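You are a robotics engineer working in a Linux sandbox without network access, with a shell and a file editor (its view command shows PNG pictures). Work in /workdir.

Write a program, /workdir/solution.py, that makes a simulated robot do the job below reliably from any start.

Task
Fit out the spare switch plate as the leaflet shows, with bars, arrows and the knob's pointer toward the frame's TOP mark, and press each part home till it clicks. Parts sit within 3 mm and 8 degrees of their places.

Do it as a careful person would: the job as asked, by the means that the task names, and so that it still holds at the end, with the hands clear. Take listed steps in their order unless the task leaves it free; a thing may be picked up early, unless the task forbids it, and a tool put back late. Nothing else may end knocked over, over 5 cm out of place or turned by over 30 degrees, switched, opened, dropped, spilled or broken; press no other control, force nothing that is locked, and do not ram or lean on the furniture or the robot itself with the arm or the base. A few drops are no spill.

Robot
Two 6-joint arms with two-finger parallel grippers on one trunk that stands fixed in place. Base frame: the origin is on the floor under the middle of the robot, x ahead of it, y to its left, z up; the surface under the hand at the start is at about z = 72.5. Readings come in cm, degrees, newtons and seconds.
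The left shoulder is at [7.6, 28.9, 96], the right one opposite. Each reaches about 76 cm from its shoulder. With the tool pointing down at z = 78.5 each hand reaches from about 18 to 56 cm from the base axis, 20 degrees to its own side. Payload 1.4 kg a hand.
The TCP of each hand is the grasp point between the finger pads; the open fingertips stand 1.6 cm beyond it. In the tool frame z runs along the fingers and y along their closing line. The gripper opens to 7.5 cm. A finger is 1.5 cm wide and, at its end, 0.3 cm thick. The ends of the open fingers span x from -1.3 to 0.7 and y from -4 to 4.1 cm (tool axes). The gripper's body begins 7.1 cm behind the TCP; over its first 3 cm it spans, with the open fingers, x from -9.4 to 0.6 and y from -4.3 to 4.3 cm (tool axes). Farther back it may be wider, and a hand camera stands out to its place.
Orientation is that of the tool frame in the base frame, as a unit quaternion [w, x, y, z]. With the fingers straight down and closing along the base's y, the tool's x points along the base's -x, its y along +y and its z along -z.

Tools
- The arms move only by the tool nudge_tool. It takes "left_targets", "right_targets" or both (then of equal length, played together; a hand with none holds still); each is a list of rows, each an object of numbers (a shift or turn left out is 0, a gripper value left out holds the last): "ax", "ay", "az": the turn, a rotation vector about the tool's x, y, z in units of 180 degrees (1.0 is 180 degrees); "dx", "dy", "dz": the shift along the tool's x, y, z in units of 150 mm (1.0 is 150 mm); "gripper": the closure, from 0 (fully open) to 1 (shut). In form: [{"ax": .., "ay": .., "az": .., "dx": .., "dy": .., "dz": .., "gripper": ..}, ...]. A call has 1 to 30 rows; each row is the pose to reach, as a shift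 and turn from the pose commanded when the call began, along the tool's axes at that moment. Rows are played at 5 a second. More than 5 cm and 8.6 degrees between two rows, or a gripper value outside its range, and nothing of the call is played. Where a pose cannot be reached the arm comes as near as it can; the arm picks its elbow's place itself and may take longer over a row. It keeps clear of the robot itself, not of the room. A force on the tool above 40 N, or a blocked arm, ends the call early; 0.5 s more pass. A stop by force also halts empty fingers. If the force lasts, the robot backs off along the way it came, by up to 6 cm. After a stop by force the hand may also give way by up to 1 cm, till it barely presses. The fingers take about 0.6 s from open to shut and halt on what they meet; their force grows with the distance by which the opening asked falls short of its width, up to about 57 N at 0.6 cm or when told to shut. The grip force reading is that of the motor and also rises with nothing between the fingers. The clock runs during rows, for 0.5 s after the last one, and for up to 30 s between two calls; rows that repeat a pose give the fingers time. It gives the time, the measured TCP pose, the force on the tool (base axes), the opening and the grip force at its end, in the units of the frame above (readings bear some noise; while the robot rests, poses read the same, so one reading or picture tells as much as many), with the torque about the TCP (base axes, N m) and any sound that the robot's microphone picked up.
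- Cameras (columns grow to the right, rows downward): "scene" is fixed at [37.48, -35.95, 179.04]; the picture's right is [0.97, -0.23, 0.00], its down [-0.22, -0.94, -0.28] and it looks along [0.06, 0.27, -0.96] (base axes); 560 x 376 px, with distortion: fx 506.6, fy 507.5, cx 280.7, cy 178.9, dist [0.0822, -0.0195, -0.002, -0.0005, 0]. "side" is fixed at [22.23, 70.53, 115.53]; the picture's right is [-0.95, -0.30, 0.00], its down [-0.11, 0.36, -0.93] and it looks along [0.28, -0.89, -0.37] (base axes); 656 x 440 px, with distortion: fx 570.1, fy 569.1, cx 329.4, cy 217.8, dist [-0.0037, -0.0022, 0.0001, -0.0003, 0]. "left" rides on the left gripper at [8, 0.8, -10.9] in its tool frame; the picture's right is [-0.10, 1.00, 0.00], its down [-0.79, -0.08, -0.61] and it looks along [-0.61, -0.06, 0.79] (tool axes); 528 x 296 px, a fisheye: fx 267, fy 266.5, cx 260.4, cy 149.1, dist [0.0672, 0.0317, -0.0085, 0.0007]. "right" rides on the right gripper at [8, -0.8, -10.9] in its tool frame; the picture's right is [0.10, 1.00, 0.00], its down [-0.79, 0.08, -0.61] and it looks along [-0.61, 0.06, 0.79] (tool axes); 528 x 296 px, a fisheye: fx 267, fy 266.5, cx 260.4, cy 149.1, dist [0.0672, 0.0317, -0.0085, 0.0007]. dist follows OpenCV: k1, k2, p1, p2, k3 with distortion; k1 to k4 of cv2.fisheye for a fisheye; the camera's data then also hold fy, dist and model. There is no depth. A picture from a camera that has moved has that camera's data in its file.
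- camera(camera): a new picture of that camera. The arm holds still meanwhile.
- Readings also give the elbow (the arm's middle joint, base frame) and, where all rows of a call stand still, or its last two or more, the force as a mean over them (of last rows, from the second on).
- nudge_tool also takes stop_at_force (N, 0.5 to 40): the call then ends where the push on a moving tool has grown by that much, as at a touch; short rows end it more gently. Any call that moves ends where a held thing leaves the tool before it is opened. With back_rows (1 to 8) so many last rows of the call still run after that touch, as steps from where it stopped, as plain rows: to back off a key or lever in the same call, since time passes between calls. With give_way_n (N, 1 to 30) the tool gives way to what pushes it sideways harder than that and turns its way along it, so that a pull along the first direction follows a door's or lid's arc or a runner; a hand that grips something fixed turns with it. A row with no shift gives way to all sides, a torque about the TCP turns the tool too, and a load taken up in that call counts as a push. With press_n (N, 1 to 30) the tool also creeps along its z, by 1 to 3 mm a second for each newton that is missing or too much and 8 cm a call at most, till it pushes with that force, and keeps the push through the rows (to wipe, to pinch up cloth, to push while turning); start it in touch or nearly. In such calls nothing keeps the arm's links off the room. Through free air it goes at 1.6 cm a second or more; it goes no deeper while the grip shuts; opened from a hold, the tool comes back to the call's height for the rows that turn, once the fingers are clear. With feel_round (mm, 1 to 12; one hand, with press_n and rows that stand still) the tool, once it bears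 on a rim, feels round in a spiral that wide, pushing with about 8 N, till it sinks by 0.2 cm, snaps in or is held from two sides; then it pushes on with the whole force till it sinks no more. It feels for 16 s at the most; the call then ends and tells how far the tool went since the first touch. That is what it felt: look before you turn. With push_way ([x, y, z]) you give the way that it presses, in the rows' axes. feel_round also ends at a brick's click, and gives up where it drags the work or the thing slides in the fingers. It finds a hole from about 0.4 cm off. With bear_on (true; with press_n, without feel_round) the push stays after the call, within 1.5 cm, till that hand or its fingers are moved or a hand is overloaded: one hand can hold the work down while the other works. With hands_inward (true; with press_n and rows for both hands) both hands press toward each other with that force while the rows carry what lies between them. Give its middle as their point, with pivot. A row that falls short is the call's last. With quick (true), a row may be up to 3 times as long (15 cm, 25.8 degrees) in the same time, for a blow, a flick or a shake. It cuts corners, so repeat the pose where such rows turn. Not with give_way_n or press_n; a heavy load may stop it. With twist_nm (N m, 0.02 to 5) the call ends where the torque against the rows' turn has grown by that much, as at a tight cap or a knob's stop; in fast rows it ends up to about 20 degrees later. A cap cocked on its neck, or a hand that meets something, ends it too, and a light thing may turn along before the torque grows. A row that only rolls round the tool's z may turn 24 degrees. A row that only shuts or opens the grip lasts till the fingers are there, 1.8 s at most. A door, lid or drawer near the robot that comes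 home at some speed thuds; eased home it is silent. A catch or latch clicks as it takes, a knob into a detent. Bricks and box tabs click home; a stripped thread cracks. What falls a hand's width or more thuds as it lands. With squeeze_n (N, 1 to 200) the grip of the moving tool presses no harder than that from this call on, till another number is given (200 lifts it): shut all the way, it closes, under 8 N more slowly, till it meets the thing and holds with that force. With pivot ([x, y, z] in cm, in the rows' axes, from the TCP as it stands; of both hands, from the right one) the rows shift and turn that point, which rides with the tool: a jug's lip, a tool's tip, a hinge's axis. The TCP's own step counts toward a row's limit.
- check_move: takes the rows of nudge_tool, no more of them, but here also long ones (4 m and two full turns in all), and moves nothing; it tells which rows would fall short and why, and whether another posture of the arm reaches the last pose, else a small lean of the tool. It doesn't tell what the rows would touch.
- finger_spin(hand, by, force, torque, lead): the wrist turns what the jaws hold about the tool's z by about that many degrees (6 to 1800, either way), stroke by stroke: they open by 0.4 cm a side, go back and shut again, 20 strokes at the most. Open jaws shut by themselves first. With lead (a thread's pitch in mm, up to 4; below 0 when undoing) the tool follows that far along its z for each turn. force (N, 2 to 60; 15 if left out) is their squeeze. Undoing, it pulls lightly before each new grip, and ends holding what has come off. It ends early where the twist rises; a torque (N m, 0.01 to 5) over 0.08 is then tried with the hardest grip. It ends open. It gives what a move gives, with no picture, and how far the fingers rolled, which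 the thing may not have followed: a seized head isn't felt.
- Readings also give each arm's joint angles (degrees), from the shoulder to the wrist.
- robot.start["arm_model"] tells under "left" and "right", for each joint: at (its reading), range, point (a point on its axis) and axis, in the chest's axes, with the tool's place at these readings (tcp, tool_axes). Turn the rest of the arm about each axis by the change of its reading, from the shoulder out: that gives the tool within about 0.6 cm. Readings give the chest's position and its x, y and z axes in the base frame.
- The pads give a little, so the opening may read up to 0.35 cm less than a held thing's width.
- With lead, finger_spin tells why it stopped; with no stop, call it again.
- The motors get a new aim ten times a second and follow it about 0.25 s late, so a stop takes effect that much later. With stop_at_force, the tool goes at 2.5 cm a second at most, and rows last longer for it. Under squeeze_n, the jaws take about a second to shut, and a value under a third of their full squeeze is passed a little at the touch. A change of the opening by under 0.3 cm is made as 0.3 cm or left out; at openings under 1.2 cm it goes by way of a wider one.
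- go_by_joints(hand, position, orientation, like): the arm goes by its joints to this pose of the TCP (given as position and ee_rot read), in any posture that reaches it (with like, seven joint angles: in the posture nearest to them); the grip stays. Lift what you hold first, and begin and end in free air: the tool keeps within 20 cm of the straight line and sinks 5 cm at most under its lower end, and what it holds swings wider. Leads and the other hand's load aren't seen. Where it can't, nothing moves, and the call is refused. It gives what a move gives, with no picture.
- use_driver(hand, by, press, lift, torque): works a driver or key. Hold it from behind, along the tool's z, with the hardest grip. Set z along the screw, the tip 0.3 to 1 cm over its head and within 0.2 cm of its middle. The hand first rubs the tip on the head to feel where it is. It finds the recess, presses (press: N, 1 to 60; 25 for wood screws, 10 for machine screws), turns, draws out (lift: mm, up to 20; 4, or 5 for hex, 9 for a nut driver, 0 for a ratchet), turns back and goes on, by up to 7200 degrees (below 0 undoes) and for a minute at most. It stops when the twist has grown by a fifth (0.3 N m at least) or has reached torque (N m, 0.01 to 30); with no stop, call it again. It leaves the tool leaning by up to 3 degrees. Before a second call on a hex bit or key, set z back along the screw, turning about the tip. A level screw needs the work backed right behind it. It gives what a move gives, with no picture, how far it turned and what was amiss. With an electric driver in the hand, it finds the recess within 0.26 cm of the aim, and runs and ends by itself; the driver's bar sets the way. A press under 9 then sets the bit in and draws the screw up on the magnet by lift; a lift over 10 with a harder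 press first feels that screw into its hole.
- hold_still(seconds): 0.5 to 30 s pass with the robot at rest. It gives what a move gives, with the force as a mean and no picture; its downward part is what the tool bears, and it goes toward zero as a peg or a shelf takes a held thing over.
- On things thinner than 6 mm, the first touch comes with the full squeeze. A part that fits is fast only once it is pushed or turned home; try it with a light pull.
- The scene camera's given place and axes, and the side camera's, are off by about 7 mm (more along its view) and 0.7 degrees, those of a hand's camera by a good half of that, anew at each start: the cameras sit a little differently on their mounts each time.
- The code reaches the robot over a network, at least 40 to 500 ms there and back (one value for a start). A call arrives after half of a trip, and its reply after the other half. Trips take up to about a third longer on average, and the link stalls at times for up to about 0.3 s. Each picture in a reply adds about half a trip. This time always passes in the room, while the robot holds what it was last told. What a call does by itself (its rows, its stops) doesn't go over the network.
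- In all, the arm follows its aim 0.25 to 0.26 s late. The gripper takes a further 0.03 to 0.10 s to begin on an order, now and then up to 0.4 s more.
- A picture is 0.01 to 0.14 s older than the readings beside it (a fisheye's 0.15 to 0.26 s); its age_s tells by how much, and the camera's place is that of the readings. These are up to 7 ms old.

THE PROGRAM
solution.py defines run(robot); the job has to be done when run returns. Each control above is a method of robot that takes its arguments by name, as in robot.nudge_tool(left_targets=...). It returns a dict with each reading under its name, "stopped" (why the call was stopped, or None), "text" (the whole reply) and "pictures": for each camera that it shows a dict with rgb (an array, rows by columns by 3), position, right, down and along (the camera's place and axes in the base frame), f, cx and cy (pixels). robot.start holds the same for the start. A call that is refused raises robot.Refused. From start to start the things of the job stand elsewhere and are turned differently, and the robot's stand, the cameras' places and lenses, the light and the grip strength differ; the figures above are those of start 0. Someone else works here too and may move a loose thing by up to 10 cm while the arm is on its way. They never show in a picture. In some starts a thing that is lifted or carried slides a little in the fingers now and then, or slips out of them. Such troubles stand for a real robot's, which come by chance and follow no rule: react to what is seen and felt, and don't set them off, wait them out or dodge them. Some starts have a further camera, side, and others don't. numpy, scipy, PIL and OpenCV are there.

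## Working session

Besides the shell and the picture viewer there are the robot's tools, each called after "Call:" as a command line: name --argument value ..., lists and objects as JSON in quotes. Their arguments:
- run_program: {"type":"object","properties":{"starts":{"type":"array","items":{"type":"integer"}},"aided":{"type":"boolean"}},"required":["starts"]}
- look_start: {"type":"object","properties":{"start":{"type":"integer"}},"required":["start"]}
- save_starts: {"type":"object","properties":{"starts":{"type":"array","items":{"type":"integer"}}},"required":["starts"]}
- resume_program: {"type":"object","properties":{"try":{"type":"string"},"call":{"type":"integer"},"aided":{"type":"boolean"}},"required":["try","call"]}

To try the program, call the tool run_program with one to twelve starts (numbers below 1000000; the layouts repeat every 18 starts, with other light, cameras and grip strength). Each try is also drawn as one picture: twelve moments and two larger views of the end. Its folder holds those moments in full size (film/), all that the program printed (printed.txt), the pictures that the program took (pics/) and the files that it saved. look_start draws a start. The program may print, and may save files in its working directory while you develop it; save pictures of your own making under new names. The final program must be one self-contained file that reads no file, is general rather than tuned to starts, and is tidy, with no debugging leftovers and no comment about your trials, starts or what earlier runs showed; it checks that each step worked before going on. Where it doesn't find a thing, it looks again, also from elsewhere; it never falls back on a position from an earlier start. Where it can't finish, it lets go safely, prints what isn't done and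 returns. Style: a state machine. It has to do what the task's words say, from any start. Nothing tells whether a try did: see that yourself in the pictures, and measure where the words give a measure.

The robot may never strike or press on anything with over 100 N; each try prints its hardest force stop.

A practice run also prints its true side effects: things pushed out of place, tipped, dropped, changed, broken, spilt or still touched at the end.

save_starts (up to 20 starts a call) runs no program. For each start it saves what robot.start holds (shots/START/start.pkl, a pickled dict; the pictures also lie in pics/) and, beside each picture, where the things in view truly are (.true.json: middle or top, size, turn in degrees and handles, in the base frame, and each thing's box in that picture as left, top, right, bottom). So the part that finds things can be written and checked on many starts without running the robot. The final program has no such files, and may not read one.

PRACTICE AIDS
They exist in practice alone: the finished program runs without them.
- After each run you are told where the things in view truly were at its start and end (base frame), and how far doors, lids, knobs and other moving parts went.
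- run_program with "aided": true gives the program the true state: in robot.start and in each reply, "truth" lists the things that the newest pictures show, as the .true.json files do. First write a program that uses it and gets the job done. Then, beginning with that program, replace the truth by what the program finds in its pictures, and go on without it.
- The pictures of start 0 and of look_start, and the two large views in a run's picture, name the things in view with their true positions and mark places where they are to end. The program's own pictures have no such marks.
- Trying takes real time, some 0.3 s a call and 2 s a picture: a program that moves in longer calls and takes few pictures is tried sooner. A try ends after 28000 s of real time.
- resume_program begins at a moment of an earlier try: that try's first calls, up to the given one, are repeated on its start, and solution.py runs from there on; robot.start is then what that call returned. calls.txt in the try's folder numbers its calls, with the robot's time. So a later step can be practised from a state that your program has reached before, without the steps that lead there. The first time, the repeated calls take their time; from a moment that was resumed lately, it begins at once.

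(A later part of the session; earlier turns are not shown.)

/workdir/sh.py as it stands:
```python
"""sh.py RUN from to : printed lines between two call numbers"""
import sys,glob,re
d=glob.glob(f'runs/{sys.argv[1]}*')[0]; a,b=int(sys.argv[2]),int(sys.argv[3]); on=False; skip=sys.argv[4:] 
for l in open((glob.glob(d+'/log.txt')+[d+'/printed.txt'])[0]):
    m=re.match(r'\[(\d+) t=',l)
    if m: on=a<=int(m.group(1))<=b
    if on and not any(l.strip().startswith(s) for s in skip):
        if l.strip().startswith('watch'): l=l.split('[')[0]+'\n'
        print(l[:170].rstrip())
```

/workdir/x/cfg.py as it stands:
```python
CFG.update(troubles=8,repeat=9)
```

```bash
cd /workdir && python3 sh.py 029_start21 323 497 settle bearing press camera around watch "in line" | cut -c1-130;  python3 sh.py 029_start21 497 516 bearing camera | cut -c1-130; python3 sh.py 029_start21 554 570 bearing camera | cut -c1-130
```

```text
[323 t=696 cpu=59] cover choose
[323 t=696 cpu=59] blue rocker survey
    recheck red rocker:0.55/0.19 guard:0.67/0.01 blue rocker:0.7/0.02 yellow rocker:0.76/0.26
[324 t=696 cpu=59] blue rocker look
    observe blue rocker [('blue rocker', 0.23, 0.38), ('blue rocker', 0.96, 0.95)]
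[327 t=711 cpu=60] blue rocker grasp
    pick right 2.1 [-5.1  60.48 66.42 20.43  1.42 -1.22] [ 0.   -1.18  0.4 ] [ 0.    0.5  -0.87]
    observe blue rocker [('blue rocker', 0.98, 0.96)]
    gripped [ 0.08  0.   -0.1 ] 2.04
[334 t=730 cpu=61] blue rocker carry
    held [0.92, 0.83] [-0.02  0.13 -0.05 -0.73 -2.46 -0.49] 2.04
    held [0.35, 0.52] [-0.5  -0.1  -0.19  0.84 10.17 -0.34] 2.04
[337 t=736 cpu=62] blue rocker gauge
    seen [-0.56 -0.46  0.62  0.65  0.23  0.36] [-4.9, -5.2, 3.1]
[343 t=752 cpu=64] blue rocker insert
    hover [-0.02 -0.07 -0.02  0.64 -0.22  0.11]
    on [-0.45 -0.4   0.47  4.87 -8.93  0.35] [0.9, 2.5, 2.8]
    seen [-0.07  1.04  0.33  1.03  1.62  0.05] [1.9, 2.7, -0.6]
[350 t=766 cpu=65] blue rocker carry
    held [0.58, 0.59] [-0.01 -0.01 -0.   -0.15  0.12  0.22] 2.0
    held [0.6, 0.51] [-0.17  0.01 -0.08  0.19  2.66 -0.39] 2.0
[353 t=770 cpu=66] blue rocker gauge
    seen [-0.51  0.38  0.5   0.38  0.43  0.08] [0.3, 0.5, 3.7]
[359 t=786 cpu=68] blue rocker insert
    hover [-0.05 -0.11 -0.24 -0.33 -0.01  0.13]
    on [-0.49  0.55  0.44 -4.14 -8.7  -0.38] [0.5, 0.4, 0.8]
    seen [ 0.94 -0.93  0.35 -0.13 -1.04 -0.01] [3.4, 6.1, 2.9]
[366 t=800 cpu=69] blue rocker carry
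    held [0.75, 0.7] [-0.07  0.   -0.03 -0.19  0.95  0.17] 2.0
    held [0.62, 0.56] [ 0.14 -0.01  0.06  0.33 -1.9  -0.36] 2.0
[369 t=804 cpu=70] blue rocker gauge
    seen [-0.48  0.64  0.42  0.28  0.4  -0.36] [1.2, 2.9, 2.2]
[375 t=818 cpu=71] blue rocker insert
    hover [-0.19 -0.06  0.25  0.04 -0.02  0.32]
    on [-0.38  0.46  0.12 -4.57 -8.8  -0.57] [-6.3, -6.2, 0.5]
    seen [ 1.01 -0.88  0.2  -0.03 -1.31 -0.29] [-3.5, -1.4, 4.9]
[382 t=833 cpu=72] blue rocker carry
    held [0.78, 0.7] [ 0.13 -0.    0.06 -0.13 -1.76  0.1 ] 2.0
    held [0.57, 0.58] [-0.11 -0.   -0.05  0.51  1.26 -0.49] 2.0
[385 t=836 cpu=73] blue rocker gauge
    seen [-0.43  0.59  0.39  1.31  0.17 -0.27] [0.2, 0.7, 3.3]
[391 t=850 cpu=74] blue rocker insert
    hover [-0.16 -0.16 -0.21 -0.26 -0.15  0.39]
    on [-0.56  0.62  0.58 -3.94 -8.71 -0.43] [0.1, 1.4, 0.5]
    seen [ 1.1  -1.03  0.23 -0.15 -1.48 -0.01] [0.9, 3.3, 4.2]
[398 t=865 cpu=76] blue rocker carry
    held [0.76, 0.71] [ 0.11  0.    0.05 -0.02 -1.53 -0.11] 2.0
    held [0.56, 0.52] [-0.1  -0.   -0.05  0.38  1.09 -0.36] 2.0
[401 t=869 cpu=76] blue rocker gauge
    seen [-0.55  0.55  0.4   1.04  1.32 -0.15] [-5.8, -7.2, 3.0]
[407 t=883 cpu=77] blue rocker insert
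    hover [-0.19 -0.15 -0.16 -0.25  0.1   0.31]
    on [-0.43  0.67  0.32 -4.28 -8.79 -0.63] [5.9, 7.9, 1.4]
    seen [ 1.06 -0.9   0.45  0.02 -1.23 -0.17] [1.7, 3.4, 4.3]
[414 t=898 cpu=79] blue rocker carry
    held [0.74, 0.7] [ 0.12  0.    0.06 -0.3  -1.58  0.15] 2.0
    held [0.87, 0.82] [-0.09 -0.01 -0.04 -0.03  1.14  0.15] 2.0
[417 t=904 cpu=79] blue rocker set_down
[422 t=912 cpu=79] blue rocker look
    observe blue rocker [('blue rocker', 1.03, 1.0), ('blue rocker', 1.03, 1.0)]
[424 t=915 cpu=80] blue rocker grasp
    pick left 4.4 [-52.9   48.94  93.32  39.87   8.45 100.15] [-0.03 -0.    0.34] [ 0.13  0.   -0.99]
    observe blue rocker [('blue rocker', 0.95, 0.93)]
    gripped [-0.08 -0.05  0.16] 4.32
[433 t=946 cpu=81] blue rocker carry
    held [0.96, 0.95] [-0.11 -0.05 -0.02  0.29  3.35  0.3 ] 4.32
    held [0.67, 0.67] [ 0.04  0.01 -0.    0.23 -1.06 -0.21] 4.32
[437 t=955 cpu=82] blue rocker gauge
    seen [-0.34 -0.23  0.52  0.97  0.42  0.29] [10.1, -2.5, 2.3]
[443 t=969 cpu=82] blue rocker insert
    hover [-0.11  0.11  0.13  0.11 -0.04  0.07]
    on [-0.38 -0.26  0.36  4.99 -9.12  0.45] [1.0, 0.3, 2.4]
    seen [-0.26 -0.95 -2.28 -3.77  2.38 -0.46] [3.1, -0.7, -1.3]
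[450 t=984 cpu=85] blue rocker carry
    held [0.54, 0.54] [-0.01  0.   -0.01 -0.05 -0.17 -0.07] 4.32
    held [0.83, 0.82] [ 0.   -0.   -0.02 -0.16  0.6  -0.05] 4.32
[453 t=988 cpu=86] blue rocker gauge
    seen [-0.14 -0.    0.39  1.64 -0.58 -0.5 ] [0.0, 0.5, 2.3]
[459 t=1004 cpu=88] blue rocker insert
    hover [-0.11  0.07 -0.05 -0.11  0.27 -0.22]
    on [-0.42 -0.37  0.43  4.96 -8.96  0.16] [2.1, -0.1, 2.9]
    seen [ 0.03  0.2   0.1  -0.85  1.24  0.12] [-5.8, 2.9, 0.6]
blue rocker: the left arm fell short
[466 t=1018 cpu=89] blue rocker recover
[467 t=1020 cpu=89] blue rocker carry
    held [0.66, 0.65] [ 0.01 -0.    0.   -0.26 -0.67 -0.17] 4.32
    held [0.75, 0.75] [-0.01 -0.01 -0.01 -0.31  1.1   0.2 ] 4.32
[470 t=1023 cpu=90] blue rocker gauge
    seen [-0.05  0.23  0.44  1.73 -0.69  0.17] [-10.1, 4.0, 3.1]
[476 t=1037 cpu=91] blue rocker insert
    hover [-0.03  0.17  0.13  0.13  0.12  0.16]
    on [-0.34 -0.24  0.45  5.25 -9.06  0.47] [-1.7, 1.1, 1.0]
    seen [ 0.01  0.13  0.12 -1.15  2.06 -0.18] [7.8, -1.9, 2.1]
[486 t=1058 cpu=92] blue rocker press
    tips left [ -20.64   68.68   43.01   70.77   -6.07 -109.68]
    inspect blue rocker 0.92 0.92 106 [ 0.01  0.01  0.11 -0.37 -0.91  0.49]
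    ODD 493 {'heard': 'snap'}
[495 t=1074 cpu=95] blue rocker check
    inspect blue rocker 0.78 0.76 131 [-0.   -0.    0.02 -1.15 -0.84  0.71]
[497 t=1076 cpu=97] blue rocker choose
[497 t=1076 cpu=97] yellow rocker survey
    recheck red rocker:0.54/0.15 guard:0.62/0.0 yellow rocker:0.8/0.23 board:0.93/0.1
[497 t=1076 cpu=97] blue rocker choose
[497 t=1076 cpu=97] yellow rocker survey
    recheck red rocker:0.54/0.15 guard:0.62/0.0 yellow rocker:0.8/0.23 board:0.93/0.1
[498 t=1076 cpu=97] yellow rocker look
    observe yellow rocker [('yellow rocker', 0.88, 0.91), ('yellow rocker', 0.89, 0.92)]
    around [('board', 0.83, 230), ('red rocker', 0.98, 63)]
[501 t=1091 cpu=98] yellow rocker grasp
    pick right 2.1 [ 5.82 74.66 35.46 44.97 -2.7   9.21] [ 0.   -1.2   0.38] [ 0.    0.38 -0.92]
    settle [0.21 0.15 0.23]
    observe yellow rocker [('yellow rocker', 0.95, 0.94)]
    around [('board', 0.86, 228), ('red rocker', 0.89, 106)]
    settle [-0.23  0.04 -0.3 ]
    settle [-0.07 -0.04 -0.26]
    settle [0.22 0.04 0.5 ]
    settle [ 0.14 -0.01  0.04]
    gripped [-0.15  0.    0.02] 0.0
yellow rocker: the fingers did not shut on it as they should
[511 t=1121 cpu=99] yellow rocker recover
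[512 t=1123 cpu=99] yellow rocker survey
    recheck guard:0.64/0.02 knob:0.87/0.0 rest:0.91/0.44
[513 t=1123 cpu=99] yellow rocker look
    observe yellow rocker [('yellow rocker', 0.92, 0.9), ('yellow rocker', 0.94, 0.91)]
    around [('board', 0.87, 232), ('red rocker', 0.75, 109)]
[515 t=1126 cpu=99] yellow rocker grasp
    pick right 2.1 [ 6.06 75.15 34.31 45.49 -3.11  9.83] [ 0.   -1.2   0.38] [ 0.    0.38 -0.92]
    settle [-0.28 -0.02 -0.44]
    observe yellow rocker [('yellow rocker', 1.01, 1.0)]
    around [('board', 0.42, 238), ('red rocker', 0.55, 120)]
    settle [ 0.02  0.01 -0.29]
    settle [0.62 0.02 0.63]
    settle [0.08 0.03 0.05]
    gripped [-0.09  0.04 -0.01] 2.04
[554 t=1212 cpu=109] yellow rocker choose
[554 t=1212 cpu=109] red rocker survey
    recheck red rocker:0.56/0.02 guard:0.64/0.01 board:0.85/0.05 knob:0.87/0.0
[555 t=1212 cpu=109] red rocker look
    observe red rocker [('red rocker', 0.67, 0.91), ('red rocker', 0.88, 0.88)]
    around [('board', 0.64, 279)]
[557 t=1220 cpu=110] red rocker grasp
    pick right 4.4 [-12.14  78.34  38.53  50.61  30.56 108.28] [-0.03  0.    0.35] [-0.5   0.   -0.87]
    settle [-0.03 -0.03  0.18]
    observe red rocker [('red rocker', 1.01, 1.0)]
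    around [('board', 0.43, 227)]
    settle [-0.03 -0.02 -0.2 ]
    settle [-0.01  0.03  0.13]
    gripped [ 0.08 -0.02 -0.11] 4.76
red rocker: the fingers did not shut on it as they should
[565 t=1244 cpu=111] red rocker recover
[566 t=1246 cpu=111] red rocker survey
    recheck guard:0.62/0.01 knob:0.88/0.0 rest:0.93/0.44
[567 t=1246 cpu=111] red rocker look
    observe red rocker [('red rocker', 0.82, 0.86), ('red rocker', 0.79, 0.83)]
    around [('board', 0.75, 251)]
[569 t=1251 cpu=112] red rocker grasp
    pick right 2.1 [ 0.59 72.33 40.28 42.23 -1.2   5.01] [ 0.   -1.2   0.38] [ 0.    0.38 -0.92]
    settle [ 0.05 -0.02 -0.13]
    observe red rocker [('red rocker', 0.92, 0.92)]
    around [('board', 0.69, 283)]
    settle [-0.05 -0.02 -0.13]
    gripped [ 0.09 -0.03  0.1 ] 2.04
```

```bash
cd /workdir; ls; wc -l src/*; cat go.sh build.sh; cat src/p7*
```

```text
__pycache__
base0.py
build.sh
cam8.pkl
camposes.pkl
colstat.py
dev.py
devfit.py
e1.py
e2.py
ed.py
f1.py
f2.py
f3.py
finger.npy
fit_fingers.py
gb.pkl
gb.py
geo.py
go.sh
kin_test.py
ks.py
lag.py
lag2.py
layouts.pkl
leaf.py
mkframes.py
mo.py
mont.py
mont2.py
mounts.pkl
o1.txt
o2.txt
off.py
pics
pm.py
pr.py
runs
scenecam.pkl
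sh.py
shots
show.py
sm.py
solution.py
src
start0
t1.py
t10.py
t11.py
t12.py
t13.py
t14.py
t15.py
t16.py
t17.py
t18.py
t19.py
t2.py
t20.py
t21.py
t22.py
t23.py
t3.py
t4.py
t5.py
t6.py
t7.py
t8.py
t9.py
tp.py
tq.py
v
x
  221 src/p1.py
  119 src/p1b.py
  241 src/p2.py
  101 src/p3.py
  209 src/p4.py
  160 src/p5.py
  222 src/p5b.py
  289 src/p6.py
  302 src/p7.py
 1864 total
#!/bin/bash
# go.sh "python dict items for CFG"
cd /workdir; echo "CFG.update($1)" > x/cfg.py; ./build.sh x/rec.py x/cfg.py; date
#!/bin/bash
# build.sh [extra files]: solution.py = src/p*.py + extras
cd /workdir; cat $(ls src/p*.py | LC_ALL=C sort) "$@" > solution.py; python3 -m py_compile solution.py && wc -l solution.py


# ---------------------------------------------------------------- the job

class Job:
    """The state machine. Each state is a method that gives the next one."""
    PATIENCE = 20

    def __init__(self, robot):
        self.bench = Bench(robot)
        self.rig, self.things = self.bench.rig, self.bench.things
        self.name = self.arm = self.plan = self.way = None
        self.counts, self.shunned = collections.Counter(), []
        self.troubles = Trouble, robot.Refused, np.linalg.LinAlgError

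    def run(self, state):
        while state:
            self.counts[state.__name__] += 1
            try:
                state = state() if self.counts[state.__name__] <= self.PATIENCE else self.finish()
            except self.troubles as trouble:
                print(f'{self.name or "setting up"}: {trouble}')
                state = self.recover

    def find_all(self, parking):
        for arm in self.bench.arms.values():
            self.bench.park(arm, parking)
        view = self.bench.scene_view()
        self.bench.recheck(view)
        locate(view, THINGS, self.things, any_side=self.name is not None)
        return view

    def lies_on_table(self):
        return xf(self.things[self.name], SHAPES[self.name].corners)[:, 2].min() < TABLE + 0.4

    def approach(self, tool):
        """Hovers over a pose at the part and looks again. Gives that pose as corrected, or None if the part has been moved."""
        before = self.things[self.name]
        self.bench.travel(self.arm, self.rig.joints(self.arm.hand, shift(z=4.5) @ tool), 7.5)
        self.arm.settle(self.arm.aimed, np.inf)
        if self.bench.observe(self.arm, self.name, False) and np.less(apart(before, self.things[self.name]), (1.0, 8)).all():
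            return self.things[self.name] @ inv(before) @ tool

    def let_go(self, play):
        arm, name, T, width = self.bench.held
        arm.relax()
        self.things[name], self.bench.held = arm.tool @ T, None
        arm.grip(max(width + play, 1.3))
        arm.line(shift(z=4.5) @ arm.aimed, step=1.2)

    def set_out(self, may_seat):
        """Takes the held part to above its seat, or else to above a place on the table."""
        arm, _, T, width = self.bench.held
        self.way = self.plan.destination(arm.hand, inv(T), width, may_seat)
        if not len(self.way):
            raise Trouble('it can be put down nowhere')
        self.bench.travel(arm, self.rig.joints(arm.hand, shift(z=2.0) @ self.way[0] @ inv(T)))

    def hover(self, T):
        """Steers the held part to a pose above its seat. Tells whether both were seen there."""
        self.bench.watch(self.arm)
        self.arm.settle(T @ inv(self.bench.held.T))
        return self.bench.watch(self.arm)

    def offset(self):
        """Where the held part is seen to be, from its seat."""
        self.bench.watch(self.arm)
        LOG.append(('seen', off_seat(self.name, self.things, self.arm.tool @ self.bench.held.T) * [1, 1, 1, 57.3, 57.3, 57.3], self.arm.reply[self.arm.hand + '_contact_force']))
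        return off_seat(self.name, self.things, self.arm.tool @ self.bench.held.T)[:3]

    def misplaced(self):
        """Whether the part, as last seen, is beside its seat or askew in it."""
        off = off_seat(self.name, self.things, self.things[self.name])
        tilt, yaw, height = np.degrees(np.hypot(*off[3:5])), np.degrees(abs(off[5])), max(off[2], 0)
        return np.hypot(*off[:2]) > 0.3 + 0.1 * height or tilt > 7 + 5 * height or yaw > 6 or height > FITS[self.name].caught + 0.3

    # the states

    def calibrate(self):
        """Finds the things, and learns the errors of both arms from the frame."""
        bench = self.bench
        for arm in bench.arms.values():
            bench.measure_mount(arm)
        view = self.find_all(1 - self.counts['calibrate'] % 2)
        if 'frame' not in self.things:
            raise Trouble('the frame is not to be seen')
        bench.level_scene(view)
        for hand, arm in bench.arms.items():
            side = np.sign(SHOULDERS[hand][1])
            if sum(bench.sight_frame(arm, side * heading, steep) for heading, steep in ((-80, 50), (-20, 60), (30, 70), (-40, 35))) < 2:
                del self.things['frame']
                raise Trouble(f'the {hand} camera does not find the frame')
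        return self.choose

    def choose(self):
        """Takes the leaflet's next part."""
        self.name = next((name for name in LEAFLET if name not in self.bench.seated), None)
        self.counts, self.shunned = collections.Counter(), []
        return self.survey if self.name else self.finish

    def survey(self):
        """Looks over the table, and searches for whatever is no longer where it was."""
        self.bench.recheck(self.bench.scene_view())
        if set(THINGS) - set(self.things):
            self.find_all(0)
        if self.name not in self.things:
            self.find_all(1)
        return self.look if self.name in self.things else self.sweep

    def sweep(self):
        """Searches the table with the hand cameras, and last the part's seat if it has been there."""
        bench = self.bench
        for y, x in [(y, x) for k, y in enumerate(range(-45, 46, 18)) for x in (32, 50, 68)[::(-1) ** k]]:
            arm, q = bench.viewpoint(np.array([x, y, TABLE]), bench.arms.values(), 27.0)
            bench.travel(arm, q, 7.5)
            locate(bench.hand_view(arm), THINGS, self.things, (x - 11, x + 11, y - 11, y + 11), True)
            if self.name in self.things:
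                return self.look
        if not self.counts['insert']:
            raise Trouble('it is not to be found')
        self.things[self.name] = seat_of(self.name, self.things)
        return self.check

    def look(self):
        """Measures the part from close by."""
        steepness = (75, 60, 45)[self.counts['survey'] % 3]
        arm, q = self.bench.viewpoint(self.bench.middle(self.name), self.bench.arms.values(), steepness=steepness)
        self.bench.travel(arm, q, 7.5)
        if self.bench.observe(arm, self.name, True):
            return self.grasp
        return self.sweep if self.counts['survey'] % 3 == 0 else self.survey

    def grasp(self):
        """Takes the part in the grip that leads best to its seat."""
        bench, name = self.bench, self.name
        self.plan = Plan(self.rig, name, self.things)
        pick = self.plan.first_grip(self.things[name], self.shunned)
        if (pick is None or len(self.shunned) % 4 == 3) and name != 'cover' and self.lies_on_table():
            return self.fetch
        if pick is None:
            raise Trouble('no hand can take it')
        arm = self.arm = bench.arms[pick.hand]
        LOG.append(('pick', pick.hand, pick.width, self.rig.joints(pick.hand, pick.tool), xf(pick.grip, (0, 0, TIP)), pick.grip[:3, 2]))
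        self.shunned.append(pick)
        tool = self.approach(pick.tool)
        if tool is None:
            return self.look if name in self.things else self.survey
        arm.grip(pick.width + Plan.PLAY + 0.3)
        arm.settle(tool, 0.2 if name in CAPS else 0.35)
        miss = (inv(arm.tool) @ tool)[:3, 3]
        if np.linalg.norm(miss) > 0.6:
            raise Trouble('the fingers do not get round it')
        arm.grip(0)
        LOG.append(('gripped', miss, arm.opening))
        if not -0.45 < arm.opening - pick.width < 0.3:
            arm.grip(max(arm.opening, pick.width) + Plan.PLAY)
            raise Trouble('the fingers did not shut on it as they should')
        del self.things[name]
        for each in bench.arms.values():
            each.clicks = 0
        bench.held = Held(arm, name, pose(p=miss * (1, 0, 1)) @ inv(pick.grip), arm.opening)
        arm.line(shift(z=4.5) @ arm.aimed, step=1.0)
        self.shunned.pop()
        self.counts['with this grip'] = 0
        return self.carry

    def fetch(self):
        """Draws a part that cannot be taken where it lies to a better place, with the fingertips on its top."""
        drag, self.shunned = self.plan.drag(self.things[self.name]), []
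        if drag is None:
            raise Trouble('no hand can reach it')
        hand, tool, way = drag
        arm = self.arm = self.bench.arms[hand]
        LOG.append(('drag', hand, self.rig.joints(hand, tool), way))
        tool = self.approach(pose(p=-0.4 * unit(way)) @ tool)
        if tool is not None:
            arm.grip(0)
            arm.settle(shift(z=1.2) @ tool)
            arm.line(tool, step=0.5)
            postures = paced(hand, arm.straight(tool, pose(p=way) @ tool), 0.7, 3)
            aims = [pushing(hand, q, TIP * UP, -3 * UP) for q in [arm.aim, *postures]]
            arm.play(np.vstack([np.linspace(arm.aim, aims[0], 6), aims]), lag=np.inf)
            LOG.append(('dragged', (arm.tool - tool)[:3, 3], arm.reply[hand + '_contact_force']))
            self.things[self.name] = shift(*(arm.tool - tool)[:2, 3]) @ self.things[self.name]
            arm.line(shift(z=4.5) @ arm.tool, step=1.0)
        return self.look if self.name in self.things else self.survey

    def carry(self):
        """Sees how the part sits in the fingers, and takes it to its seat or to where it is to be gripped anew."""
        self.counts['with this grip'] += 1
        self.set_out(self.bench.measure_held() is not None and self.counts['with this grip'] <= 5)
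        if (self.bench.measure_held() or 0) > 0.4:
            return self.carry
        return self.set_down if len(self.way) == 1 else self.gauge if self.name in CAPS else self.insert

    def set_down(self):
        """Puts the part on the table."""
        tool, shape = self.way[0] @ inv(self.bench.held.T), SHAPES[self.name]
        self.arm.line(shift(z=0.8) @ tool, step=1.0)
        self.arm.line(shift(z=-0.6) @ tool, step=0.4)
        self.let_go(Plan.PLAY)
        self.things[self.name] = at_rest(shape, self.things[self.name])
        self.shunned = []
        return self.look

    def gauge(self):
        """Rests a small part on the rim of its seat, to feel how far from the camera it sits in the fingers."""
        bench, arm, level = self.bench, self.arm, pose(self.way[-1, :3, :3], self.way[0, :3, 3])
        if not self.hover(level):
            return self.carry
        arm.line(shift(z=-2.5) @ level @ inv(bench.held.T), step=0.4)
        error = self.offset()[2] - FITS[self.name].rim
        sight = bench.held.T[:3, 3] - self.rig.errors(arm.hand)[2][:3, 3]
        bench.held = bench.held._replace(T=pose(p=-sight * np.clip(error, -0.5, 0.5) / (arm.tool[2, :3] @ sight)) @ bench.held.T)
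        arm.line(level @ inv(bench.held.T), self.way[0] @ inv(bench.held.T), step=1.0)
        return self.insert

    def insert(self):
        """Steers the part over its seat, and slides it in."""
        bench, arm = self.bench, self.arm
        if not self.hover(self.way[0]):
            return self.carry
        LOG.append(('hover', between(self.way[0], arm.tool @ bench.held.T) * [1, 1, 1, 57.3, 57.3, 57.3]))
        arm.line(self.way[1] @ inv(bench.held.T), step=0.35)
        LOG.append(('on', off_seat(self.name, self.things, arm.tool @ bench.held.T) * [1, 1, 1, 57.3, 57.3, 57.3], arm.reply[arm.hand + '_contact_force']))
        arm.line(*self.way[2:] @ inv(bench.held.T), step=0.35 if len(self.way) < 5 else 0.7)
        x, y, z = self.offset()
        if z < FITS[self.name].caught and np.hypot(x, y) < 0.7:
            self.let_go(0.6)
            return self.check if arm.clicks else self.press
        arm.line(shift(z=2.5) @ arm.tool, step=0.8)
        return self.carry

    def press(self):
        """Presses the part home with the fingertips."""
        bench, name, fit = self.bench, self.name, FITS[self.name]
        arm, tool, touch = bench.fingertips(name)
        self.arm = arm
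        LOG.append(('tips', arm.hand, self.rig.joints(arm.hand, tool)))
        bench.travel(arm, self.rig.joints(arm.hand, shift(z=4.0) @ tool), max(fit.opening, 4.5))
        if not (bench.inspect(arm, name) or self.counts['check']) or self.misplaced():
            return self.check
        arm.grip(fit.opening)
        arm.line(shift(z=-0.3) @ tool, step=0.8)
        arm.press(touch, PRESS)
        arm.line(shift(z=4.0) @ tool, step=1.2)
        return self.check

    def check(self):
        """Sees whether the part has clicked and sits in its place."""
        bench, name = self.bench, self.name
        self.arm.grip(7.5)
        seen = bench.inspect(self.arm, name)
        for steepness in (80, 50):
            if not seen or self.misplaced():
                self.arm, q = bench.viewpoint(bench.middle(name), bench.arms.values(), 17.0, steepness=steepness)
                bench.travel(self.arm, q, 7.5)
                seen |= bench.inspect(self.arm, name)
        if not seen:
            del self.things[name]
            return self.survey
        if self.misplaced():
            return self.grasp
        clicked, presses = any(arm.clicks for arm in bench.arms.values()), self.counts['press']
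        if off_seat(name, self.things, self.things[name])[2] < 0.25 + 0.05 * presses and (clicked or presses > 5):
            self.things[name] = seat_of(name, self.things)
            bench.seated.append(name)
            return self.choose
        return self.press if clicked or presses % 3 else self.grasp

    def recover(self):
        """Gets clear after a step that failed."""
        bench = self.bench
        if bench.held:
            bench.held.arm.grip(0)
            if bench.held.arm.opening < 0.2:
                bench.held = None
        for arm in bench.arms.values():
            if arm.tool[2, 3] < TABLE + 9:
                arm.line(shift(z=4.0) @ arm.aimed, step=1.0)
        if bench.held or not self.name:
            return self.carry if bench.held else self.calibrate
        at_seat = self.name in self.things and not self.misplaced()
        return self.press if at_seat else self.survey

    def finish(self):
        """Puts down whatever is held, takes the hands clear, and tells what is not done."""
        with contextlib.suppress(*self.troubles):
            if self.bench.held:
                self.set_out(False)
                self.set_down()
        for arm in self.bench.arms.values():
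            with contextlib.suppress(*self.troubles):
                arm.grip(7.5)
                self.bench.park(arm)
        left = [name for name in LEAFLET if name not in self.bench.seated]
        print('Not fitted: ' + ', '.join(left) if left else 'The switch plate is fitted out.')


def run(robot):
    job = Job(robot)
    job.run(job.calibrate)
```

```bash
cd /workdir; cat src/p6*
```

```text
# ---------------------------------------------------------------- what stands where

DOWN = turn('y', 180)
PARKED = [np.array([58.0, 0, 103, 74, 0, 0]), np.array([90.0, 0, 103, 74, 0, 0])]
SEATED = sigmas(0.04, 0.04, 0.04, 0.3, 0.3, 0.4)
STEADY, IN_GRIP, SLIPPED = (0.08, 0.08, 0.08, 1, 1, 1), (0.2, 0.1, 0.2, 1.2, 1.2, 1.2), (0.5, 0.15, 0.5, 2, 10, 2)
IN_LINE, LOOSE = sigmas(0.02, 0.02, 0.4, 1.5, 1.5, 3), sigmas(0.15, 0.15, 0.4, 3, 3, 3)
PRESS = (5, 11, 16, 20, 24, 27, 30, 33)
Held = collections.namedtuple('Held', 'arm name T width')


def clear_of_stand(T):
    """Whether the gripper keeps away from the shelf that the robot stands on."""
    corners = xf(T, HAND.corners)
    return ((corners[..., 0] > 18) | (corners[..., 2] > 97)).all(-1)


def share_found(bodies):
    """The share of the bodies' edges that a fit has found; a few edges count for little."""
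    return sum(body.match * body.points for body in bodies) / (sum(body.points for body in bodies) + 5)


class Bench:
    """The robot's two arms, and the poses of the things as its cameras last showed them."""

    def __init__(self, robot):
        self.robot, self.rig = robot, Rig()
        self.arms = {hand: Arm(robot, self.rig, hand) for hand in SHOULDERS}
        self.things, self.seated, self.table_colours = {}, [], {}
        self.held, self.scene_error = None, np.eye(4)

    def relief(self, *but):
        return Relief([(SHAPES[name], T) for name, T in self.things.items() if name not in but])

    def middle(self, name):
        return xf(self.things[name], SHAPES[name].centre)

    # moving through free air

    def route(self, arm, q):
        """Dense postures to a posture: up, over the things by the joints, and down."""
        poses, relief = self.rig.tool(arm.hand, np.linspace(arm.aim, q, 80)), self.relief()
        gap = np.minimum(relief.tool_gap(poses, 7.5, 1.5), relief.tool_gap(poses, 2.5, 1.5))
        if self.held and self.held.arm is arm:
            gap = np.minimum(gap, relief.gap(xf(poses @ self.held.T, thinned(SHAPES[self.held.name].edge, 0.5)), 1.5))
        steps = np.arange(len(poses))
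        lift = np.max(1.3 - gap - 0.1 * np.maximum(np.abs(steps - steps[:, None]) - 8, 0), axis=1, initial=0)
        over = pose(p=lift[:, None] * UP) @ poses
        return np.vstack([arm.straight(poses[0], over[0]), self.rig.joints(arm.hand, over), arm.straight(over[-1], poses[-1])])

    def go(self, arm, q, opening=None):
        path = paced(arm.hand, self.route(arm, q), 2.2 if self.held else 3.0, 7.5)
        arm.play(np.vstack([path, q, q]), opening)

    def park(self, arm, k=0):
        q = PARKED[k] * [np.sign(SHOULDERS[arm.hand][1]), 1, 1, 1, 1, 1]
        if np.abs(q - arm.aim).max() > 5:
            self.go(arm, q)

    def travel(self, arm, q, opening=None):
        """Takes an arm to a posture, after the other arm has made way."""
        for other in self.arms.values():
            if other is not arm and other.aim[0] * np.sign(SHOULDERS[other.hand][1]) < 45:
                self.park(other)
        self.go(arm, q, opening)

    def viewpoint(self, point, arms, distance=19.0, heading=None, steepness=60):
        """The arm and the posture from which a hand camera has the best view of a point."""
        yaw, pitch, offset, away = np.array(list(itertools.product(range(-135, 136, 15), range(-30, 51, 10), (0, 8),
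                                                                   distance + np.arange(0, 40, 3)))).T
        options, relief = [], self.relief()
        for arm in arms:
            tools = turn('z', yaw) @ turn('y', -pitch) @ DOWN
            cameras = tools @ self.rig.errors(arm.hand)[2]
            sight = (cameras @ turn('x', offset))[:, :3, 2]
            tools[:, :3, 3] = point - sight * away[:, None] - cameras[:, :3, 3]
            q = self.rig.joints(arm.hand, tools)
            cost = away + 0.15 * np.abs(np.degrees(np.arcsin(-sight[:, 2])) - steepness) + 0.01 * np.abs(q - arm.aim).sum(1)
            if heading is not None:
                cost += 0.2 * np.abs(yaw - heading)
            good = np.flatnonzero((leeway(q) > 6) & clear_of_stand(tools) & (tools[:, 2, 3] > TABLE + 6.5))
            good = good[relief.tool_gap(tools[good], 7.5, 1.5) > 2]
            options += [(cost[k], arm, q[k]) for k in good]
        if not options:
            raise Trouble('no hand camera can see the place')
        return min(options, key=lambda option: option[0])[1:]

    def fingertips(self, name):
        """The arm, the tool's pose and its point of touch that are best for pressing a part into its seat."""
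        fit, seat = FITS[name], seat_of(name, self.things)
        yaw, pitch = np.array([(yaw, pitch) for yaw in range(0, 360, 10) if min(yaw % 180, -yaw % 180) <= fit.skew
                               for pitch in (-32, -24, -16, -8, 8, 16, 24, 32, 40)]).T
        touches = np.c_[np.where(pitch > 0, 0.65, -0.55), 0 * pitch, np.full(len(pitch), TIP)]
        tools = seat @ shift(z=fit.face) @ turn('z', yaw) @ turn('y', -pitch) @ DOWN @ pose(p=-touches)
        relief = Relief([(SHAPES[other], T) for other, T in {**self.things, name: seat}.items()])
        gaps, options = relief.tool_gap(shift(z=0.5) @ tools, fit.opening, 0.4), []
        for arm, k in itertools.product(self.arms.values(), np.flatnonzero((gaps > 0.2) & clear_of_stand(tools))):
            q = self.rig.joints(arm.hand, tools[k])
            aim = pushing(arm.hand, q, touches[k], -30 * UP)
            slack = leeway(np.array([q, aim, self.rig.joints(arm.hand, shift(z=4) @ tools[k])])).min()
            cost = (pitch[k] / 25) ** 2 + np.abs(aim - q)[3:].sum() / 15 + max(16 - slack, 0) ** 2 / 40 + 5 * max(0.45 - gaps[k], 0)
            options += [(cost + 0.01 * np.abs(q - arm.aim).sum(), arm, tools[k], touches[k])] * int(slack > 3)
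        if not options:
            raise Trouble('no hand can press there')
        return min(options, key=lambda option: option[0])[1:]

    # looking

    def picture(self, camera):
        """A picture is older than the readings, so the arms first rest for a moment."""
        time.sleep(0.35)
        return View(self.robot.camera(camera=camera)['pictures'][camera])

    def sort_colours(self, camera, view):
        if camera not in self.table_colours:
            self.table_colours[camera] = view.table_colour()
        view.sort_colours(self.table_colours[camera])

    def scene_view(self):
        view = self.picture('scene')
        view.T = view.T @ self.scene_error
        for hand, arm in self.arms.items():
            for shape, T in gripper(arm.tool, 7.5) + list(zip(LINKS, links(hand, arm.q))):
                view.hidden |= view.outline(shape, T, 8)
        self.sort_colours('scene', view)
        return view

    def level_scene(self, view):
        """Corrects the scene camera's pose by the things that lie flat in its picture."""
        given = view.T
        bodies = {name: Body(SHAPES[name], T, ON_TABLE) for name, T in self.things.items()}
        fit(view, list(bodies.values()), sigmas(0.5, 0.5, 1.0, 0.5, 0.5, 0.5), (2.5, 2, 1.5, 1.5))
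        self.scene_error = self.scene_error @ inv(given) @ view.T
        self.things.update({name: body.T for name, body in bodies.items()})

    def recheck(self, view):
        """Forgets the loose things that the scene camera plainly shows to be gone."""
        for name in set(self.things) - {'frame', *self.seated}:
            shape, T = SHAPES[name], self.things[name]
            if view.shows(view.pixels(xf(T, shape.corners)), 8).all():
                find = best_turn(view, Body(shape, T, ON_TABLE), backdrop(view, self.things, name)[0])
                LOG.append(('recheck', name, round(float(find.merit), 2), round(float(apart(T, find.body.T)[0]), 2)))
                if find.merit < STILL_THERE or apart(T, find.body.T)[0] > 1:
                    del self.things[name]

    def hand_view(self, arm):
        """A picture of a hand camera, at the pose that the rig expects, with the gripper masked."""
        view = self.picture(arm.hand)
        self.rig.move_on(arm.hand, arm.q)
        view.T, _, view.prior = self.rig.expect(functools.partial(self.rig.camera, arm.hand, arm.q))
        for shape, T in fingers(arm.tool, arm.opening):
            view.hidden |= view.outline(shape, T, 3)
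        view.hidden[int(0.79 * view.size[1]):] = 1
        self.sort_colours(arm.hand, view)
        return view

    def anchors(self, but=None):
        """The frame and what sits in it."""
        return [Body(SHAPES[name], self.things[name], None if name == 'frame' else SEATED)
                for name in ['frame'] + self.seated if name != but]

    def refine(self, arm, view, bodies, guess):
        """Fits the hand camera and the bodies together; the rig learns from it if their edges were found."""
        information = fit(view, bodies, view.prior, (3, 2, 1.5), guess)
        good = share_found(bodies) > 0.5
        if good:
            self.rig.learn(functools.partial(self.rig.camera, arm.hand, arm.q), view.T, information)
        return good

    def bearing(self, arm, view, anchors, others=()):
        """The share of the anchors' edges that can be found in a hand camera's picture, and the camera's pose for that."""
        expected, guess, tries = view.T, None, []
        while len(tries) < 4:
            fit(view, anchors + list(others), view.prior, (4, 3, 2, 1.5), guess)
            tries.append((share_found(anchors), view.T))
            view.T = expected
            if tries[-1][0] > 0.78:
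                break
            if len(tries) > 1 and max(match for match, _ in tries) < 0.5:
                self.rig.doubt(arm.hand)
                view.prior = self.rig.expect(functools.partial(self.rig.camera, arm.hand, arm.q))[2]
            guess = inv(seek(view, anchors, list(others), expected, view.prior / 1.5)) @ expected
        LOG.append(('bearing', [round(float(t[0]), 2) for t in tries], sum(b.points for b in anchors)))
        return max(tries, key=lambda entry: entry[0])

    def measure_mount(self, arm):
        """Finds how the hand camera sits on the tool, from the outline of the fingers."""
        def model(x):
            return self.rig.errors(arm.hand, x)[2]

        for opening, reaches in ((7.5, (14, 10, 6, 4, 3, 2, 2)), (2.0, (7, 5, 3, 2, 2)), (4.5, (5, 3, 2, 2))):
            arm.grip(opening)
            view = self.picture(arm.hand)
            view.T, _, prior = self.rig.expect(model)
            body = Body(FingerOutline(arm.opening), np.eye(4))
            information = fit(view, [body], prior, reaches)
            if body.match > 0.5:
                self.rig.learn(model, view.T, information)

    def sight_frame(self, arm, heading, steepness):
        """Looks at the frame, to learn the arm's errors. Tells whether it was seen."""
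        frame = self.things['frame']
        self.travel(*self.viewpoint(frame[:3, 3] + FRAME_TOP * UP, [arm], 22.0, heading, steepness), 7.5)
        view = self.hand_view(arm)
        match, camera = self.bearing(arm, view, self.anchors())
        return match > 0.68 and self.refine(arm, view, self.anchors(), camera)

    def observe(self, arm, name, afresh):
        """Measures a loose thing, where it is taken to be, with a hand camera. Tells whether it is there.

        Afresh, it may also lie on another side or prove to be one of the things that look like it.
        """
        view, body, middle = self.hand_view(arm), Body(SHAPES[name], self.things[name], ON_TABLE), self.middle(name)
        others, odds = backdrop(view, self.things, name)
        options = [(name, best_fit(view, body, others, odds, sigmas(0.5, 0.5, 0.003, 0.02, 0.02, 18 / body.shape.radius)))]
        if afresh:
            group = next(group for group in SEARCH_ORDER if name in group)
            options += [(other, identify(view, other, middle[:2], self.things, others, odds, True))
                        for other in group if other not in self.seated]
        found, find = max((option for option in options if option[0] == name or option[1].merit > FOUND), key=lambda option: option[1].merit)
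        LOG.append(('observe', name, [(o[0], round(float(o[1].merit), 2), round(float(o[1].body.match), 2)) for o in options]))
        del self.things[name]
        if find.merit > STILL_THERE or find.body.match > 0.8:
            self.measure_around(arm, view, found, find)
        return name in self.things

    def measure_around(self, arm, view, name, find):
        """Fits a found thing together with those round it that are where they should be."""
        expected, view.T = view.T, find.camera
        bodies = {other: Body(SHAPES[other], T, ON_TABLE) for other, T in self.things.items()
                  if other != name and np.linalg.norm(self.middle(other) - xf(find.body.T, find.body.shape.centre)) < 9 + SHAPES[other].radius}
        fit(view, [Body(find.body.shape, find.body.T, measured=False), *bodies.values()], None, (6, 4, 2.5, 1.5))
        for other, body in bodies.items():
            body.measured = body.match > 0.7 and body.points > 30
        LOG.append(('around', [(o, round(float(b.match), 2), b.points) for o, b in bodies.items()]))
        bodies[name], view.T = find.body, expected
        self.refine(arm, view, list(bodies.values()), find.camera)
        LOG.append(('camera', werr(expected, view.T)))
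        correction = self.rig.camera(arm.hand, arm.q) @ inv(view.T)
        self.things.update({other: correction @ body.T for other, body in bodies.items()
                            if body.measured and other not in ['frame', *self.seated]})

    def held_body(self, spread):
        """The held thing as a body that a fit may move. A picture tells little of how far away a small one is."""
        arm, name, T, _ = self.held
        prior = sigmas(*np.multiply(spread, (1, 1, 0.2 if name in CAPS else 1, 1, 1, 1)))
        return Body(SHAPES[name], arm.tool @ T, prior, arm.tool @ shift(z=1) @ turn('y', -33), held=True)

    def measure_held(self):
        """Measures how the held thing sits in the fingers. Gives how far it has moved there, or None if it is not seen."""
        arm, name, before, _ = self.held
        view, shape = self.hand_view(arm), SHAPES[name]
        finds = [best_fit(view, body, [], view.odds, body.prior) for body in map(self.held_body, (IN_GRIP, SLIPPED))]
        find = finds[int(finds[1].merit > finds[0].merit + 0.12)]
        LOG.append(('held', [round(float(t[0]), 2) for t in finds], between(arm.tool, find.body.T @ inv(before)) * [1, 1, 1, 57.3, 57.3, 57.3], arm.opening))
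        if find.merit < STILL_THERE and find.body.match < OUTLINED:
            return None
        self.held = self.held._replace(T=inv(arm.tool) @ find.body.T)
        return np.linalg.norm(xf(self.held.T, shape.corners) - xf(before, shape.corners), axis=1).mean()

    def watch(self, arm):
        """Measures the held thing and the frame against each other. Tells whether both were seen."""
        view, anchors, shape = self.hand_view(arm), self.anchors(), SHAPES[self.held.name]
        match, camera = self.bearing(arm, view, anchors, [Body(shape, arm.tool @ self.held.T, held=True, measured=False)])
        body = self.held_body(STEADY)
        good = match > 0.55 and self.refine(arm, view, [body] + anchors, camera)
        if good:
            self.held = self.held._replace(T=self.rig.errors(arm.hand)[2] @ inv(view.T) @ body.T)
        LOG.append(('watch', good, round(float(body.match), 2), body.points, [(round(float(b.match), 2), b.points) for b in anchors if b.points]))
        return good and body.match > OUTLINED

    def inspect(self, arm, name):
        """Measures a part that has been let go in its place, against the frame. Tells whether it is there."""
        view, anchors, shape = self.hand_view(arm), self.anchors(name), SHAPES[name]
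        expected, (match, view.T) = view.T, self.bearing(arm, view, anchors, [Body(shape, self.things[name], measured=False)])
        *_, height, _, _, yaw = off_seat(name, self.things, self.things[name])
        in_line = seat_of(name, self.things) @ twist(np.array([0, 0, np.clip(height, 0, FITS[name].caught), 0, 0, yaw]))
        finds = [best_fit(view, Body(shape, T, prior), anchors, view.odds, prior) for T, prior in ((in_line, IN_LINE), (self.things[name], LOOSE))]
        find = finds[int(finds[1].merit > finds[0].merit + 0.12)]
        LOG.append(('in line or loose', [(round(float(f.merit), 2), round(float(f.body.match), 2)) for f in finds], *[off_seat(name, self.things, f.body.T) * [1, 1, 1, 57.3, 57.3, 57.3] for f in finds]))
        view.T = expected
        there = match > 0.55 and self.refine(arm, view, [find.body] + anchors, find.camera)
        there &= find.merit > STILL_THERE or find.body.match > 0.6
        LOG.append(('inspect', name, round(float(find.merit), 2), round(float(find.body.match), 2), find.body.points, off_seat(name, self.things, find.body.T) * [1, 1, 1, 57.3, 57.3, 57.3]))
        if there:
            self.things[name] = find.body.T
        return there
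```

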